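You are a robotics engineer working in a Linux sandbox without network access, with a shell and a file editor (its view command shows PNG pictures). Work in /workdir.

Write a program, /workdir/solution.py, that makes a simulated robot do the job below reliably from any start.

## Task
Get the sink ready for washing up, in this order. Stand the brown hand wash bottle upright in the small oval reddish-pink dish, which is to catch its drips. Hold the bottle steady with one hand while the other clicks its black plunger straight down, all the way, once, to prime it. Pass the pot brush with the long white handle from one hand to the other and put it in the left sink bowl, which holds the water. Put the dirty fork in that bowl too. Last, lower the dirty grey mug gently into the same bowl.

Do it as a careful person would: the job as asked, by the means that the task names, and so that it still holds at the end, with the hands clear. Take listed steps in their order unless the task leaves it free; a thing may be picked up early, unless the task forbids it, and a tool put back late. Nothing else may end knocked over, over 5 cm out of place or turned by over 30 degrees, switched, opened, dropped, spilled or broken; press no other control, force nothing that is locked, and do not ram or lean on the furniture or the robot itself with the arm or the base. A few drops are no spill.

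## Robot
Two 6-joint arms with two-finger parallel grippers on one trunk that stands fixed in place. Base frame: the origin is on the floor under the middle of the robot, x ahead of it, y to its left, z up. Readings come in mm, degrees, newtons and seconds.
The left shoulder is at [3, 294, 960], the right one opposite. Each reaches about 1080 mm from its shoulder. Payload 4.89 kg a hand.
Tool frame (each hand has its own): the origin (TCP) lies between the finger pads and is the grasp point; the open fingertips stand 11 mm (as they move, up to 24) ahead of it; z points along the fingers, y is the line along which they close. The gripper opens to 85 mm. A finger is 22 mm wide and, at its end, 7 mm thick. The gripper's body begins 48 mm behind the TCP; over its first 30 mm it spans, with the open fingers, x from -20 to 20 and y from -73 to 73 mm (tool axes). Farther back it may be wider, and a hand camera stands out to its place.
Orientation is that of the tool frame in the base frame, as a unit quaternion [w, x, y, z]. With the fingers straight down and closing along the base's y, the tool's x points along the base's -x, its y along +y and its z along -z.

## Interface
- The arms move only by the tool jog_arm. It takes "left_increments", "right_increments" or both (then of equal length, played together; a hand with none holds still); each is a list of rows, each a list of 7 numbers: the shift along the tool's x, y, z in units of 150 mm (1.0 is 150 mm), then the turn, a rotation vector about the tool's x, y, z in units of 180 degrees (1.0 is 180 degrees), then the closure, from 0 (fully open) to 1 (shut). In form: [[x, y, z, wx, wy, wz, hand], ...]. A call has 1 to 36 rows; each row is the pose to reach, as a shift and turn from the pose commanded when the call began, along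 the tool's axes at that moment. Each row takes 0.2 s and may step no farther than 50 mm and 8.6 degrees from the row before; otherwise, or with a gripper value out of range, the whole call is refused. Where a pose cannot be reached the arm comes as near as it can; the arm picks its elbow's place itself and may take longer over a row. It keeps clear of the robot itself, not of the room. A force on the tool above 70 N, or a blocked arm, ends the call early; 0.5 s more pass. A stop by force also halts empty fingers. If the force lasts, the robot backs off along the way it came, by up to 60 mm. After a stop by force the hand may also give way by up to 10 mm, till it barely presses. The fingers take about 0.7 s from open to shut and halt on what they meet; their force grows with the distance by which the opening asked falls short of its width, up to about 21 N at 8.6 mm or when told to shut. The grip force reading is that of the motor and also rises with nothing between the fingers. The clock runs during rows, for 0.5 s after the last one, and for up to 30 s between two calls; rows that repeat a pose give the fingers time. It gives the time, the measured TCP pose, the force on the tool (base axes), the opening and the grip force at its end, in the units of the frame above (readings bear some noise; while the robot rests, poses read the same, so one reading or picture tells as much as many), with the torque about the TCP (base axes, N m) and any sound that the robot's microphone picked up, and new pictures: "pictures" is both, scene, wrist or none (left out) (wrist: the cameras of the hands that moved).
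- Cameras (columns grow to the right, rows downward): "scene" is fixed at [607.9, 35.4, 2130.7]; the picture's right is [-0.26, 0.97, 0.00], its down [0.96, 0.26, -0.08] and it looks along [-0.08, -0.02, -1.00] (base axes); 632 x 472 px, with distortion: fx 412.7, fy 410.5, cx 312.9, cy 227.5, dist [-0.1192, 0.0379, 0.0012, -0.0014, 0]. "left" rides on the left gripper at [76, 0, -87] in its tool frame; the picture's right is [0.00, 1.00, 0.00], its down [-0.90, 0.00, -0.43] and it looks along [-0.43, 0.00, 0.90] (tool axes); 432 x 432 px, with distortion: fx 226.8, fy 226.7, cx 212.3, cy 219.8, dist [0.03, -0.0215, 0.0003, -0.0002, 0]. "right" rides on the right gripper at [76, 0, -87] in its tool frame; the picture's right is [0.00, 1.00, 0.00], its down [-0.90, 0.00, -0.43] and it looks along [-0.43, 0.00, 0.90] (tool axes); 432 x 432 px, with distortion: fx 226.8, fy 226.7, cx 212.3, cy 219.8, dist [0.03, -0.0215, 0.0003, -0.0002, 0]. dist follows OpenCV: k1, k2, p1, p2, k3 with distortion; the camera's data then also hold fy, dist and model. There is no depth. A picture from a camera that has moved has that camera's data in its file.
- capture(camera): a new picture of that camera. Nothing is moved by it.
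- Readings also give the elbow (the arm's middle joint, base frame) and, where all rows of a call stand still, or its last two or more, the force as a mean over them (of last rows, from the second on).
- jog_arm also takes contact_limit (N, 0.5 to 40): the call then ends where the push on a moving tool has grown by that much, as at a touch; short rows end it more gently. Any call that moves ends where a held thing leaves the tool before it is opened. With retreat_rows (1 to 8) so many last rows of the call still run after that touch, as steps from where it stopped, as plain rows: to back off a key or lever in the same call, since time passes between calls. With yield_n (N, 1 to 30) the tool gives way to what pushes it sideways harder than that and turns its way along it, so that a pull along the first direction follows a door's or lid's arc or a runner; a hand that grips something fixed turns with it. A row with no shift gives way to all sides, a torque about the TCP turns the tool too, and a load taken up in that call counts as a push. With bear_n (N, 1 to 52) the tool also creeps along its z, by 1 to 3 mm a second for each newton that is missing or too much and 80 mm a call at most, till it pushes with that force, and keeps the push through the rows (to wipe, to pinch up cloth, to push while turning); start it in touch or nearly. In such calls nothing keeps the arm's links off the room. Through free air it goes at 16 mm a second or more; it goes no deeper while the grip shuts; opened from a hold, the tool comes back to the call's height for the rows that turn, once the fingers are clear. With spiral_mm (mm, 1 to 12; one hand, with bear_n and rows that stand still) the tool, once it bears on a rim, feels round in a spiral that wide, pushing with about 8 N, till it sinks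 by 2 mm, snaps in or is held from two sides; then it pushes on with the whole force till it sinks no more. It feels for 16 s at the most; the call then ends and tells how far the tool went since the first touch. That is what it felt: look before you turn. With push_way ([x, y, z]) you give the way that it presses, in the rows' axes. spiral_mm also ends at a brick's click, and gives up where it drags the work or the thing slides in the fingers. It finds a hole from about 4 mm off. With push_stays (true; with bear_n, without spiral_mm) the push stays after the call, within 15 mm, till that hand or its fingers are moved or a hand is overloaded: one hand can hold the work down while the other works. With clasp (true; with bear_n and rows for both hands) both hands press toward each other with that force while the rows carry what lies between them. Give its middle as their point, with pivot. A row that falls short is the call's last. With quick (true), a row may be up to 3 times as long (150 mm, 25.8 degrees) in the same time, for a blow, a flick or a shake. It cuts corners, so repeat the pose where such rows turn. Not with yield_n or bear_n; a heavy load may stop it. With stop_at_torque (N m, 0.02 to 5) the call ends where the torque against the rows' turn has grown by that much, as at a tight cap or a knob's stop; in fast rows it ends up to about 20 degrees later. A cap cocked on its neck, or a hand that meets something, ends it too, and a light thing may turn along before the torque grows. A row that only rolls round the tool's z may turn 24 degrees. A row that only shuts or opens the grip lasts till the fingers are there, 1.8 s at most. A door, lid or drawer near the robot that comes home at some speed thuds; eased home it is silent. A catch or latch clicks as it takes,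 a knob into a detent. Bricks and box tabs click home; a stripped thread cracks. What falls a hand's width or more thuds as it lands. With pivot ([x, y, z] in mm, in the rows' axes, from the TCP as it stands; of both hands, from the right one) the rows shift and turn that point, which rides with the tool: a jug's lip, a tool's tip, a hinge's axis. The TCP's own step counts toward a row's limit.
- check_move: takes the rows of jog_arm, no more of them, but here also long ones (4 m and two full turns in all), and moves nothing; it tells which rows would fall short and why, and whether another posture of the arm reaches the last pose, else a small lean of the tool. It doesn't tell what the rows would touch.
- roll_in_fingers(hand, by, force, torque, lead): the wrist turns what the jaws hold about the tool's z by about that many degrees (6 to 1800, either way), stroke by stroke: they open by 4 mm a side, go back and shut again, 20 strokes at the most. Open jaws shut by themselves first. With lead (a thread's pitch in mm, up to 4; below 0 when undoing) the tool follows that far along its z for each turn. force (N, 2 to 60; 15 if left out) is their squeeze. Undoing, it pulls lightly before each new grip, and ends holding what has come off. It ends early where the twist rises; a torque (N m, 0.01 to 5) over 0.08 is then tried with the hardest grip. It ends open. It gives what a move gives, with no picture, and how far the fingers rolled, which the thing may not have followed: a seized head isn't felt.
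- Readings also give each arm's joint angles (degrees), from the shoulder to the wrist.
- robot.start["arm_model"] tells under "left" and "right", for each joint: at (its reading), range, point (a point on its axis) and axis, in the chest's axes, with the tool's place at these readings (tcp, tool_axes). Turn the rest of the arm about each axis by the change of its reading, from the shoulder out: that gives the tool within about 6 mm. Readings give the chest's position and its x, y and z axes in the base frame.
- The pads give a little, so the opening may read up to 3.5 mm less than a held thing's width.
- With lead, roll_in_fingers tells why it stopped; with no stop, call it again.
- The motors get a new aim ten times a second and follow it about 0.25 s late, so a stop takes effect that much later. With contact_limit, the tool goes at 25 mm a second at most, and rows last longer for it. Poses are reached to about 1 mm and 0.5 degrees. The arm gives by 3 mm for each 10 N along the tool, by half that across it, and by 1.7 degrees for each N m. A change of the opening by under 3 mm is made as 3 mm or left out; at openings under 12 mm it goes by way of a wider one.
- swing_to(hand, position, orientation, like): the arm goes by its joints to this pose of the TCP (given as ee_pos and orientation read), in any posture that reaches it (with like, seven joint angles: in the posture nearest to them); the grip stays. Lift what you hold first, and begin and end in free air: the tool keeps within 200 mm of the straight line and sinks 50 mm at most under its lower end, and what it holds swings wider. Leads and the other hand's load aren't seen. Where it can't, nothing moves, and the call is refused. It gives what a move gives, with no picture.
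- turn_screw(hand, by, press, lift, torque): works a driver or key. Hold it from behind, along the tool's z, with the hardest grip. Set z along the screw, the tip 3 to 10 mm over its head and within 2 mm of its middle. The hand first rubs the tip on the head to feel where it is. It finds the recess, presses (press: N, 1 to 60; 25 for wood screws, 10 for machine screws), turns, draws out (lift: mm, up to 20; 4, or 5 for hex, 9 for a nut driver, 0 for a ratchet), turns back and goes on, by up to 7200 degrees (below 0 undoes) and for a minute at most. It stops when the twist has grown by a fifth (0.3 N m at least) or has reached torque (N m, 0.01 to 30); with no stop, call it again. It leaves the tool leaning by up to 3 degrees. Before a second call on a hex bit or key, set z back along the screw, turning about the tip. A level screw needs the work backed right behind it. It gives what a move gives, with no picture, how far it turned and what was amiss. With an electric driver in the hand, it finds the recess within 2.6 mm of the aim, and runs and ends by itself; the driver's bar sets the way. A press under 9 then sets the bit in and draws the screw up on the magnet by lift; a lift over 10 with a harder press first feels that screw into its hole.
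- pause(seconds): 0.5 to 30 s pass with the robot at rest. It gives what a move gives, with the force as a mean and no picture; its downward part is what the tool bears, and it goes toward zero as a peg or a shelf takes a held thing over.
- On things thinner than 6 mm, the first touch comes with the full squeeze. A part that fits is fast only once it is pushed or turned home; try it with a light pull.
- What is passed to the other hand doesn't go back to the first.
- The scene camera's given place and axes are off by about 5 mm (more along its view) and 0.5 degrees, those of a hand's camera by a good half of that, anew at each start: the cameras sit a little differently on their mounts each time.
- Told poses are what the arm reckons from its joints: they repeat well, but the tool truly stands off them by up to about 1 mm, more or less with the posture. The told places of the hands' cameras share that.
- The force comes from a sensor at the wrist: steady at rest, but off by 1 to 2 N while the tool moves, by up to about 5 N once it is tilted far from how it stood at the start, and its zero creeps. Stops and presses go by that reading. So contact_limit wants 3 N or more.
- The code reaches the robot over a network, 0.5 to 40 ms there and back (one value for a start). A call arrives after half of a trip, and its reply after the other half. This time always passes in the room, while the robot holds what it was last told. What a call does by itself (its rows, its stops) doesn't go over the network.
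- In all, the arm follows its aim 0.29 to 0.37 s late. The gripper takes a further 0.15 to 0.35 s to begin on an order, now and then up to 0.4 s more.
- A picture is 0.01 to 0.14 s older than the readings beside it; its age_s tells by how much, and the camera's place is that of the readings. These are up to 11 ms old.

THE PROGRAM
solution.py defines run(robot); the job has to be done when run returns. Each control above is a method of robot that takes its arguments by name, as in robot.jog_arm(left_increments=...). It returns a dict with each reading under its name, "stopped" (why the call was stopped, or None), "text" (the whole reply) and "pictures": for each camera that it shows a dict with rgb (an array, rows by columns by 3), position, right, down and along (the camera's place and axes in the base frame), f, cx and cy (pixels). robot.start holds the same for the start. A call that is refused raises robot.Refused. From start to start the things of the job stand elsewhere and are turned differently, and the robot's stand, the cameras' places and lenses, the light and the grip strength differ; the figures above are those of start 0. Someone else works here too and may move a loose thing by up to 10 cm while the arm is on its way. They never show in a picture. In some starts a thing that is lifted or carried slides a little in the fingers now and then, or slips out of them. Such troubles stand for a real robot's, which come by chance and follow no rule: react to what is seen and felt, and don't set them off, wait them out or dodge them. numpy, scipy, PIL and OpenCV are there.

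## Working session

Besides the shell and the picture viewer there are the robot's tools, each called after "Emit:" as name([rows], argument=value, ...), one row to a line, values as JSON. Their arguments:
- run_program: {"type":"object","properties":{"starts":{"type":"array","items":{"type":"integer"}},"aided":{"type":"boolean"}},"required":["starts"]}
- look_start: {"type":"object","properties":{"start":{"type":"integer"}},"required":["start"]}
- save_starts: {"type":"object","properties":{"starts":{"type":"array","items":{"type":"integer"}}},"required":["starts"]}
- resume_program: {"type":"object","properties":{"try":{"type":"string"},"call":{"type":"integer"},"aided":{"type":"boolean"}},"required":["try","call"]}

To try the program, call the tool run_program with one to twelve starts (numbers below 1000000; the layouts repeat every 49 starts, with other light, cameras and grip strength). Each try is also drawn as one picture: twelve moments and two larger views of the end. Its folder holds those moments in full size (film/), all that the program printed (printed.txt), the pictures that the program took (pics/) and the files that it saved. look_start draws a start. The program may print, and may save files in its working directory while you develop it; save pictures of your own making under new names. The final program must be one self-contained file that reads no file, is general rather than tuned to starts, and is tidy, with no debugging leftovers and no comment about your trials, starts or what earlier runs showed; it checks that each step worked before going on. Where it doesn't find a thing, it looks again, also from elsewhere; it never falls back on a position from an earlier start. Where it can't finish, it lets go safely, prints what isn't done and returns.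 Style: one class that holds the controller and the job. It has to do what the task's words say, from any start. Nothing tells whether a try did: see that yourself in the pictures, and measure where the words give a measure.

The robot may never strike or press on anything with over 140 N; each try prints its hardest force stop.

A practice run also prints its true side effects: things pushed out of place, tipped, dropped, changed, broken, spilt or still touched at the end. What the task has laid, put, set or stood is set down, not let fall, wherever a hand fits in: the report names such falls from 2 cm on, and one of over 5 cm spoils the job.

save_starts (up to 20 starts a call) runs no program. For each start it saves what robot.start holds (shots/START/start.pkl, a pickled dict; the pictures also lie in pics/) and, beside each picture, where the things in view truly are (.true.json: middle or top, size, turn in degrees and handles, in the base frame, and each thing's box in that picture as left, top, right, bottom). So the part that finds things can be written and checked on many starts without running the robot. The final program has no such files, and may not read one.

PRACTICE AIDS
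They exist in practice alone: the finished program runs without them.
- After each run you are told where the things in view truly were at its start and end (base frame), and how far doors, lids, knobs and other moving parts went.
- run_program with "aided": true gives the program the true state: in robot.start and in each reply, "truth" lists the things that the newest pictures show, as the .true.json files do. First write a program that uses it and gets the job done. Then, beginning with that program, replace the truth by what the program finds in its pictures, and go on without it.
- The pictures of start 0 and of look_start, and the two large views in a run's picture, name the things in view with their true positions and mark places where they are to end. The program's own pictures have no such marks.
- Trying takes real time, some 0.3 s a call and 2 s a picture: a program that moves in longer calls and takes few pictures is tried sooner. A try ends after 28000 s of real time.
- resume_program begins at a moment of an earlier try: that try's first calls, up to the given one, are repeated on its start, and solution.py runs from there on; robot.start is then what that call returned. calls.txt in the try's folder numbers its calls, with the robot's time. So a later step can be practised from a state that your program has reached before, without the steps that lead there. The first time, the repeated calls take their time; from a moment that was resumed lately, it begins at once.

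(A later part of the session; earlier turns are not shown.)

```bash
cd /workdir && cat src/2_vision.py
```

```text
# ------------------------------------------------------------------ vision
# A thing is known by its outline, a table of short pieces. A piece is a bit of an edge, or one flank
# of a cone, whose place then depends on the view. Its cues weigh what the picture shows there: an edge
# of the same direction, and how much lighter, redder and yellower the inside is than the outside. A fifth
# number is what these must earn to speak for the pose. A sum above zero says that the thing is there.

PIECE = np.dtype([("centre", "f4", 3), ("axis", "f4", 3), ("facing", "f4", 3), ("cues", "f4", 5), ("corner", "f4", 2),
                  ("radius", "f4"), ("taper", "f4"), ("side", "f4"), ("probe", "f4"), ("steepest", "f4")])
BLURS = 0.8 * 2.0 ** np.arange(5)  # px
WET_DEMAND = 0.75  # in the water, things look pale and drown in glare
OPEN_WATER = (60, 85)  # nearer than this to the bowl's walls, the water line may pass for a handle
# The search's step and twist, the turn after which a thing looks the same, and how far its height may seem off.
SEARCH_STEPS = {"bottle": (8, 30, 360, 6.0), "dish": (8, 30, 180, 1.0), "brush": (7, 8, 360, 1.0),
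                "fork": (6, 6, 360, 1.0), "mug": (7, 20, 360, 1.0)}


def pieces(count, **fields):
    table = np.zeros(count, PIECE)
    for field, value in {"side": 1, "probe": 3, "steepest": 1e6, **fields}.items():
        table[field] = value
    return table


def edge(corners, spacing, **fields):
    """Pieces along a line of corners that has the inside on its left, seen from above."""
    corners = np.array(corners, float)
    done = np.r_[0, np.cumsum(length(np.diff(corners, axis=0)))]
    marks = np.linspace(0, done[-1], 2 * max(round(done[-1] / spacing), 1) + 1)[1::2]
    behind, ahead = (np.stack([np.interp(marks + d, done, c) for c in corners.T], -1) for d in (-0.5, 0.5))
    return pieces(len(marks), centre=(behind + ahead) / 2, axis=(ahead - behind) / length(ahead - behind)[:, None],
                  **fields)


def hoop(x, y, z, half_x, half_y, spacing, corner=None, near_half=False, **fields):
    """Pieces round a level ellipse or, with a corner radius, a rounded rectangle."""
    unit = ring(1, 1, 0, 72) @ turn("z", 2.5)[:3, :3].T
    size = np.array([half_x, half_y, 0.0])
    points = unit * size if corner is None else unit * corner + np.sign(unit) * (size - corner)
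    table = edge(np.vstack([points, points[:1]]) + [x, y, z], spacing, **fields)
    if near_half:
        table["facing"] = np.cross(table["axis"], [0, 0, 1])
    return table


def cone(start, end, radii, count, **fields):
    """Pieces along both flanks of a cone."""
    share, side = grid((np.arange(count) + 0.5) / count, (1, -1))
    span = np.subtract(end, start)
    return pieces(2 * count, centre=start + share[:, None] * span, axis=span / length(span), side=side,
                  radius=np.interp(share, (0, 1), radii), taper=(radii[0] - radii[1]) / length(span), **fields)


def dish_outline():
    return hoop(0, 0, 18, 54, 40, 9, cues=(55, 0, 50, 0, 45), probe=5)


def bottle_outline():
    return np.concatenate([
        hoop(0, 0, 2, 23.5, 19.5, 12, corner=12, near_half=True, cues=(25, 0, 10, 10, 18)),
        cone((0, 0, 6), (0, 0, 131), (12, 12), 11, corner=(12.5, 8.5), cues=(25, 0, 18, 10, 25), probe=5),
        cone((0, 0, 131), (0, 0, 143), (14.5, 9.5), 2, corner=(10, 7), cues=(38, 0, 20, 10, 30), probe=4, steepest=1),
        cone((0, 0, 143), (0, 0, 155), (16, 8), 2, corner=(2, 2), cues=(38, 0, 20, 10, 30), probe=4, steepest=0.7),
        hoop(0, 0, 155, 12.5, 12.5, 8, near_half=True, cues=(60, 0, 0, 0, 20)),
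        cone((0, 0, 156), (0, 0, 187), (12.5, 12.5), 4, cues=(75, -16, 0, 0, 25)),
        hoop(0, 0, 187, 12.5, 12.5, 10, cues=(50, 0, 0, 0, 10)),
        cone((0, 0, 190), (0, 0, 205), (3, 3), 2, cues=(90, -20, 0, 0, 32), probe=2.5, steepest=0.75),
        hoop(0, 0, 208, 12, 12, 9, near_half=True, cues=(40, 0, 0, 0, 10)),
        cone((0, 0, 208), (0, 0, PUMP_TOP), (12, 12), 1, cues=(120, -25, 0, 0, 50)),
        hoop(0, 0, PUMP_TOP, 12, 12, 9, cues=(45, 0, 0, 0, 12)),
        cone((0, -14, 211.5), (0, -34, 210.5), (2.5, 2.5), 3, cues=(40, -10, 0, 0, 15), probe=2.5)])


def mug_outline():
    handle = [(42, 0, 85), (61, 0, 78), (74, 0, 56), (65, 0, 32), (42, 0, 23)]
    upper = {"cues": (50, 0, 0, -30, 20), "facing": (1, 0, 1), "probe": 4}
    lower = {"cues": (25, -10, 0, -15, 15), "facing": (1, 0, 0.4), "probe": 4}
    return np.concatenate([
        hoop(0, 0, MUG_HEIGHT, 39.5, 39.5, 11, cues=(55, 25, 0, 0, 33), probe=2),
        hoop(0, 0, MUG_HEIGHT, 35.5, 35.5, 11, cues=(35, -25, 10, 20, 21), probe=2),
        cone((0, 0, 5), (0, 0, 90), (39, 39), 5, cues=(35, 0, 0, 0, 20)),
        hoop(0, 0, 2, 38, 38, 14, near_half=True, cues=(20, 0, 0, 0, 12)),
        hoop(0, 0, 10, 34, 34, 16, cues=(15, -10, 0, 0, 9), probe=8),
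        *(cone(*handle[i:i + 2], (6.5, 6.5), count, **part)
          for i, (count, part) in enumerate([(3, upper), (2, upper), (2, lower), (1, lower)]))])


def fork_outline(heights):
    """The outline of a fork whose tail, handle, neck, head and tips lie at the given heights."""
    along, half = np.array([-94, -70, -20, 15, 22, 38, 56]), np.array([5, 5, 3, 2, 3.5, 11, 12.5])
    height = np.interp(np.r_[along, 60, 98], (-94, -70, 15, 58, 98), heights)
    rim = np.c_[along, half, height[:-2]]

    def sides(corners, spacing, cues, probe=2):
        return [edge(line, spacing, cues=cues, probe=probe) for line in (corners * (1, -1, 1), corners[::-1])]

    return np.concatenate([
        hoop(-92, 0, height[0], 5.5, 5.5, 4, cues=(130, 0, 20, 0, 62), probe=2)[2:7],
        *sides(rim[:3], 10, (30, -12, 25, 0, 30)), *sides(rim[2:5], 10, (45, 0, 45, 0, 42)),
        *sides(rim[:4] * (1, 0, 1) + (0, 3, 0), 20, (25, 0, 25, -10, 5), probe=4.5),
        *sides(rim[4:6], 5, (60, 0, 55, 0, 42)), *sides(rim[5:], 10, (40, -25, 50, 0, 55)),
        *(cone((60, 7 * y, height[-2]), (98, 6.3 * y, height[-1]), (1.3, 1.2), 3, cues=(30, 0, 10, 0, 19), probe=1.6)
          for y in (-1.5, -0.5, 0.5, 1.5))])


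def edgewise_fork_outline(side):
    """The thin, bent line that a fork shows when it has fallen on its edge."""
    spine = np.c_[(-94, -40, 0, 22, 42, 56, 72, 97), side * np.array([-8, -3.5, 0, 1.5, -3.5, -8, -6, 9]), [15] * 8]
    return np.concatenate([cone(*spine[i:i + 2], (1.3, 1.3), count, cues=(25, -20, 10, 0, 25), probe=1.3)
                           for i, count in enumerate((5, 4, 3, 3, 3, 3, 4))])


def brush_outline(bend):
    """The outline of a brush whose handle bows to the left by `bend`."""
    spine = np.c_[(-103, -70, -25, 15, 42, 58), bend * np.array([-0.3, 0, 1, 0.5, 0, -0.3]), np.zeros(6)]
    radii, fan = (7.5, 9, 6.5, 4, 6.5, 10), ring(1, 1, 0, 18)[np.arange(-4, 5)]
    cues = [(75, 0, 15, -12, 47)] * 2 + [(80, 0, 0, -12, 47)] * 2 + [(70, 0, 0, 45, 34)]
    return np.concatenate([
        hoop(-101, spine[0, 1], 0, 7, 7, 5, cues=(90, 15, 0, 0, 40))[2:7],
        *(cone(*spine[i:i + 2], radii[i:i + 2], count, cues=cues[i]) for i, count in enumerate((3, 4, 4, 3, 2))),
        *(edge((62, 0, 0) + np.outer((20, 40), way), 10, cues=(55, 0, 0, 0, 18)) for way in fan),
        edge((69, 0, 0) + 32 * fan, 10, cues=(0, -50, -15, 15, 31), probe=15)])


def sink_outline():
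    """The rim of the sink and of its bowls, the counter's edge and the drains, in the sink frame."""
    deck = [(120, 234), (-222, 234), (-244, 212), (-244, -582), (-222, -604), (60, -604)]
    left = [(140, 190), (-147, 186), (-189, 165), (-204, 120), (-204, -130), (-187, -173), (-147, -191), (130, -191)]
    right = [(130, -207), (-147, -210), (-190, -228), (-207, -270),
             (-207, -510), (-189, -553), (-147, -572), (130, -570)]
    return np.concatenate([
        edge(np.insert(deck, 2, DECK - 2, 1), 25, cues=(40, 0, 0, -40, 15), probe=8),
        *(edge(np.insert(rim, 2, DECK, 1), 25, cues=(40, 0, 0, 0, 10)) for rim in (left, right)),
        edge([(-319, 800, COUNTER), (-319, -600, COUNTER)], 50, cues=(40, 30, 0, 0, 15), probe=5),
        *(hoop(x, y, BOWL_FLOOR, 43, 43, 25, cues=(40, 0, 0, 0, 10)) for x, y in ((7, 22), (-22, -401)))])


OUTLINES = {"sink": [sink_outline()], "dish": [dish_outline()], "bottle": [bottle_outline()], "mug": [mug_outline()],
            "fork": [fork_outline((3, 8, 11, 3, 22)), fork_outline((3, 6, 12, 19, 2)),  # face up, face down
                     edgewise_fork_outline(1), edgewise_fork_outline(-1)],
            "brush": [brush_outline(bend) for bend in (-3, 0, 3)]}


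def prepare(picture, screens):
    """What matching needs of a picture; `screens` are spheres that hide what lies behind them."""
    lens = np.array([[picture["f"], 0, picture["cx"]], [0, picture.get("fy", picture["f"]), picture["cy"]], [0, 0, 1]])
    distortion = np.array(picture.get("dist", [0.0] * 5))
    rgb = cv2.undistort(np.ascontiguousarray(picture["rgb"], np.float32), lens, distortion)
    light = np.log(rgb + 12)
    colour = light @ np.array([[1.6, 12, 5], [1.6, -12, 5], [1.6, 0, -10]], np.float32)
    directions, colours = [], []
    for level, blur in enumerate(BLURS):
        smooth = cv2.GaussianBlur(light, (0, 0), 0.6 * 1.5 ** level) - cv2.GaussianBlur(light, (0, 0), 3 * 1.5 ** level)
        dx, dy = (cv2.Sobel(smooth, -1, *order, scale=1.5 ** level / 8) for order in ((1, 0), (0, 1)))
        tensor = np.stack([dx * dx - dy * dy, 2 * dx * dy, dx * dx + dy * dy], -2).mean(-1)
        tensor = cv2.GaussianBlur(tensor, (0, 0), 0.8 * blur)
        strongest = cv2.dilate(tensor[..., 2], np.ones((2 * round(2 * blur) + 1,) * 2, np.uint8))
        directions.append(tensor[..., :2] / np.sqrt((tensor[..., 2] + 1e-5) * (strongest + 1.5e-4))[..., None])
        colours.append(cv2.GaussianBlur(colour, (0, 0), 0.6 * blur))
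    camera = shift(*picture["position"])
    camera[:3, :3] = Rotation.from_matrix(np.array([picture[a] for a in ("right", "down", "along")]).T).as_matrix()
    hidden = np.full(rgb.shape[:2], np.inf, np.float32)
    centres = apply(np.linalg.inv(camera), screens[:, :3])
    shell = np.vstack([ring(np.cos(a), np.cos(a), np.sin(a), 10) for a in np.linspace(-1.2, 1.2, 5)])
    for i in np.argsort(-centres[:, 2]):
        points = (centres[i] + screens[i, 3] * shell) @ lens.T
        if points[:, 2].min() > 5:
            cv2.fillConvexPoly(hidden, cv2.convexHull((points[:, :2] / points[:, 2:]).astype(np.int32)), centres[i, 2])
    hidden[[0, -1]] = hidden[:, [0, -1]] = 0
    hidden = cv2.erode(hidden, np.ones((7, 7), np.uint8))
    return {"camera": camera, "lens": lens.astype(np.float32), "hidden": hidden,
            "directions": np.reshape(directions, (-1, 2)), "colours": np.reshape(colours, (-1, 3))}


def trace(outline, poses, view):
    """Pixel places, depths and outward directions of the pieces for each pose, and whether each faces the camera."""
    local = (np.linalg.inv(view["camera"]) @ poses).astype(np.float32)
    turns = np.moveaxis(local[:, :3, :3], 1, 0)
    centre = turns @ outline["centre"].T + local[:, :3, 3].T[..., None]
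    axis = turns @ outline["axis"].T
    along = -np.sum(centre * axis, 0)
    toward = -centre - along * axis
    distance = np.sqrt(np.sum(toward ** 2, 0)) + 1e-3
    toward /= distance
    front = (outline["radius"] - outline["taper"] * along) / distance
    across = axis[[1, 2, 0]] * toward[[2, 0, 1]] - axis[[2, 0, 1]] * toward[[1, 2, 0]]
    radial = front * toward + outline["side"] * np.sqrt(np.maximum(1 - front ** 2, 0)) * across
    point = centre + outline["radius"] * radial
    if outline["corner"].any():
        for i in (0, 1):
            way = turns[..., i, None]
            point += way * outline["corner"][:, i] * np.tanh(3 * np.sum(radial * way, 0))
    normal = radial[:2] + outline["taper"] * axis[:2]
    normal /= np.sqrt(np.sum(normal ** 2, 0)) + 1e-6
    shown = (np.abs(front) < 1) & (point[2] > 20) & (np.sum(centre * (turns @ outline["facing"].T), 0) <= 0)
    shown &= along < outline["steepest"] * distance
    depth = np.maximum(point[2], 20)
    pixel = point[:2] / depth * view["lens"].diagonal()[:2, None, None] + view["lens"][:2, 2, None, None]
    return pixel, depth, normal, shown


def cues_at(outline, poses, view, blur):
    """The cues, from -1 to 1, of each piece in a picture blurred by so many mm; zero where it is out of sight."""
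    pixel, depth, normal, shown = trace(outline, poses, view)
    height, width = view["hidden"].shape
    scale = view["lens"][0, 0] / depth
    level = np.clip(np.log2(blur * scale / BLURS[0]) + 0.5, 0, len(BLURS) - 1).astype(np.int32) * (height * width)

    def index(outward):
        column, row = (pixel + outward * normal + 0.5).astype(np.int32)
        return np.clip(row, 0, height - 1) * width + np.clip(column, 0, width - 1)

    middle, inner = index(0), index(-np.maximum(outline["probe"] * scale, 1))
    outer = index(np.maximum(np.maximum(outline["probe"], 2 * blur) * scale, 1))
    shown &= depth < np.minimum(view["hidden"].take(inner), view["hidden"].take(outer))
    direction = view["directions"].take(middle + level, 0)
    along = direction[..., 0] * (normal[0] ** 2 - normal[1] ** 2) + direction[..., 1] * 2 * normal[0] * normal[1]
    step = np.tanh(view["colours"].take(inner + level, 0) - view["colours"].take(outer + level, 0))
    return np.dstack([along, step, np.full_like(along, -min(1.3 / blur, 1) ** 0.75)]) * shown[..., None]


def agreement(outlines, poses, views, blur, demand=1.0):
    """For each pose, how much the pictures speak for the best of the outlines; `demand` scales what is asked."""
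    def total(outline, part):
        cues = sum(cues_at(outline, poses[part], view, blur) for view in views)
        cues[..., 4] *= demand[part, None]
        return cues.reshape(len(part), -1) @ outline["cues"].ravel() / 100

    demand = np.broadcast_to(demand, len(poses))
    parts = np.array_split(np.arange(len(poses)), len(poses) // 400 + 1)
    return np.concatenate([np.max([total(outline, part) for outline in outlines], 0) for part in parts])


def climb(score, states, spread, blur, random, samples=80):
    """The best state near any of the given ones and its score, by sampling ever closer in ever sharper pictures."""
    covariance = np.tile(np.diag(np.square(spread)), (len(states), 1, 1))
    for blur in np.geomspace(blur, 0.8, 12):
        root = np.swapaxes(np.linalg.cholesky(covariance), 1, 2)
        steps = random.normal(size=(len(states), samples, len(spread))) @ root
        values = score((states[:, None] + steps).reshape(-1, len(spread)), blur).reshape(len(states), samples)
        best = np.argsort(-values, 1)[:, :samples // 6]
        elite = np.take_along_axis(steps, best[..., None], 1)
        states = states + elite.mean(1)
        covariance = 0.35 * covariance + 0.65 * np.swapaxes(elite, 1, 2) @ elite / elite.shape[1]
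        kept = np.argsort(-np.take_along_axis(values, best, 1).mean(1))[:max(len(states) * 3 // 4, 3)]
        states, covariance = states[kept], covariance[kept]
    values = score(states, blur)
    return states[np.argmax(values)], values.max()


def search(score, states, spacing, blur, random):
    """The best state and its score, climbed to from the highest peaks of a grid of states."""
    values, peaks = score(states, blur), []
    states = states[np.argsort(-values)[:3000]]
    while len(states) and len(peaks) < 24:
        peaks.append(states[0])
        states = states[np.any(np.abs(states - states[0]) > 2.5 * np.array(spacing), 1)]
    return climb(score, np.array(peaks), 0.8 * np.array(spacing), blur, random)


def surface_height(x, y):
    """The height of the bare counter, sink deck or bowl floor; NaN where nothing can lie."""
    points = np.stack([x, y, np.full_like(x, DECK + 8)], -1)
    inset = np.maximum(bowl_inset(points, "left"), bowl_inset(points, "right"))
    height = np.where(inset > 0, BOWL_FLOOR, np.where((x > -247) & (y > -610) & (y < 237), DECK, COUNTER))
    return np.where((x > COUNTER_EDGE - 10) & (box_distance(points, FURNITURE) > 0), height, np.nan)


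def lying(name, states, dish=None):
    """Poses in the sink frame of a thing at rest at (x, y, yaw); the bottle may stand in a dish at (x, y)."""
    x, y, yaw = states.T
    z = surface_height(x, y)
    if name == "brush":
        z = np.where(bowl_inset(states, "left") > 0, WATER, z + 14)
    if name == "bottle" and dish is not None:
        z = z + DISH_FLOOR * (length(states[:, :2] - dish[:2]) < 30)
    return shift(x, y, np.nan_to_num(z, nan=-1e5)) @ turn("z", yaw)


def locate(name, views, sink, middle, reach, random, last=None, dish=None):
    """The pose of a thing at rest within reach of a point of the sink frame, and how well it matches.

    The place and heading (x, y, yaw) at which it was last seen count a little in favour of a pose.
    """
    step, twist, period, give = SEARCH_STEPS[name]
    offsets = np.arange(-reach, reach + 1, step)
    x, y = grid(middle[0] + offsets, middle[1] + offsets)
    places = np.c_[x, y, 0 * x][np.hypot(x - middle[0], y - middle[1]) <= reach]
    centres = sink @ lying(name, places, dish) @ shift(*MIDDLE[name])
    places = places[np.any([in_frame(place_of(centres), view) for view in views], 0)]
    if not len(places):
        return None, 0.0

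    def score(states, blur):
        poses = shift(0, 0, states[:, 3]) @ sink @ lying(name, states[:, :3], dish)
        demand = np.interp(bowl_inset(states, "left"), OPEN_WATER, (1.0, WET_DEMAND))
        value = agreement(OUTLINES[name], poses, views, blur, demand) - (states[:, 3] / give) ** 2
        if last is not None:
            value += np.exp(-(length(states[:, :2] - last[:2]) / 15) ** 2)
            value += np.exp(-(wrap(states[:, 2] - last[2], period) / 15) ** 2)
        return value

    twists = np.arange(0, period, twist)[:, None] * [0, 0, 1]
    states = np.pad((places[:, None] + twists).reshape(-1, 3), ((0, 0), (0, 1)))
    found = [search(score, states, (step, step, twist, give / 2), 0.55 * step, random)]
    if last is not None:
        found += [climb(score, np.tile(np.r_[last, 0], (3, 1)), (size, size, size, give / 2), size / 2, random)
                  for size in (2.5, 6.0)]
    state, value = max(found, key=lambda pair: pair[1])
    return sink @ lying(name, state[None, :3], dish)[0], value


def locate_held(name, views, tool, in_tool, random):
    """The pose in the tool frame of a thing that may have slid and swung between the pads, and how well it matches."""
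    def moved(states):
        return shift(*states.T[:3]) @ turn("y", states[:, 3]) @ in_tool

    def score(states, blur):
        return agreement(OUTLINES[name], tool @ moved(states), views, blur) - length(states / (20, 2, 20, 2))

    offsets = np.arange(-48, 49, 4)
    state, value = search(score, np.transpose(grid(offsets, 0, offsets, (-8, 0, 8))), (4, 2, 4, 4), 3.0, random)
    return moved(state[None])[0], value


def locate_sink(views, random, last=None):
    """The sink frame and how well it matches, near its last pose or anywhere ahead of the robot."""
    def placed(states):
        return shift(states[:, 0], states[:, 1], 0) @ turn("z", states[:, 2])

    def score(states, blur):
        return agreement(OUTLINES["sink"], placed(states), views, blur)

    if last is None:
        states = np.transpose(grid(np.arange(450, 950, 14), np.arange(-900, 700, 14), np.arange(-12, 13, 4)))
        state, value = search(score, states, (14, 14, 4), 9.0, random)
    else:
        state, value = climb(score, flat(last)[None], (4, 4, 0.5), 3.0, random)
    return placed(state[None])[0], value


def in_frame(points, view):
    """Whether points lie in a picture or just outside it."""
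    x, y, z = (apply(np.linalg.inv(view["camera"]), points) @ view["lens"].T).T
    height, width = view["hidden"].shape
    return (z > 20) & (np.abs(x / z / width - 0.5) < 0.6) & (np.abs(y / z / height - 0.5) < 0.6)


def mount_error(picture, tool, opening, random):
    """How far a hand's camera sits off its told place, in the tool frame, judged by the open finger pads."""
    half, rubber, thick, tip, heel = 11.0, 1.0, 6.0, 10.0, -28.0
    face = [(-half, 0, heel + 8), (-half, 0, tip), (half, 0, tip)]
    flank = [(half, rubber, tip), (half, rubber, heel), (half, thick, heel), (half, thick, tip), (half, rubber, tip)]
    lines = np.array([*zip(face, face[1:]), *zip(flank, flank[1:])]) + (0, opening / 2, 0)
    outline = np.concatenate([edge(line * (1, side, 1), min(length(line[1] - line[0]) / 4, 4), cues=(30, 0, 0, 0, 0))
                              for line in lines for side in (1, -1)])
    views, offsets = [prepare(picture, np.zeros((0, 4)))], np.arange(-9, 9.1, 1.5)

    def score(states, blur):
        return agreement([outline], tool @ shift(*-states.T), views, blur / 2) - np.sum(states ** 2, 1) / 100

    return search(score, np.transpose(grid(offsets, offsets, offsets)), (1.5, 1.5, 1.5), 2.0, random)
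```

```bash
cd /workdir && cp solution.py solution_v8.py && rm -rf src_ctx8a && cp -r src src_ctx8a && timeout 560 python3 mock.py l 1 10 16 46 0 2>&1 | tail -40; python3 -m pyflakes solution.py 2>&1 | head
```

```text
10 sim 337s calls 154 cpu 56 bR bL bR bL fR mR sep ['60', '239', '22', '46'] ['route right margin 30 FAILED 4.8s', 'route right margin 30 FAILED 4.8s']
1 sim 289s calls 135 cpu 57 bL bR bR fL mL sep ['186', '22', '59'] ['route left margin 30 FAILED 5.7s', 'route left margin 30 FAILED 3.0s']
16 sim 275s calls 133 cpu 49 bR bR bR fR mL sep ['311', '22', '25'] []
46 sim 276s calls 135 cpu 53 bR bR bR fR mL sep ['272', '22', '27'] []
0 sim 279s calls 133 cpu 55 bR bR bR fR mL sep ['193', '20', '29'] []
python3.13: No module named pyflakes
```

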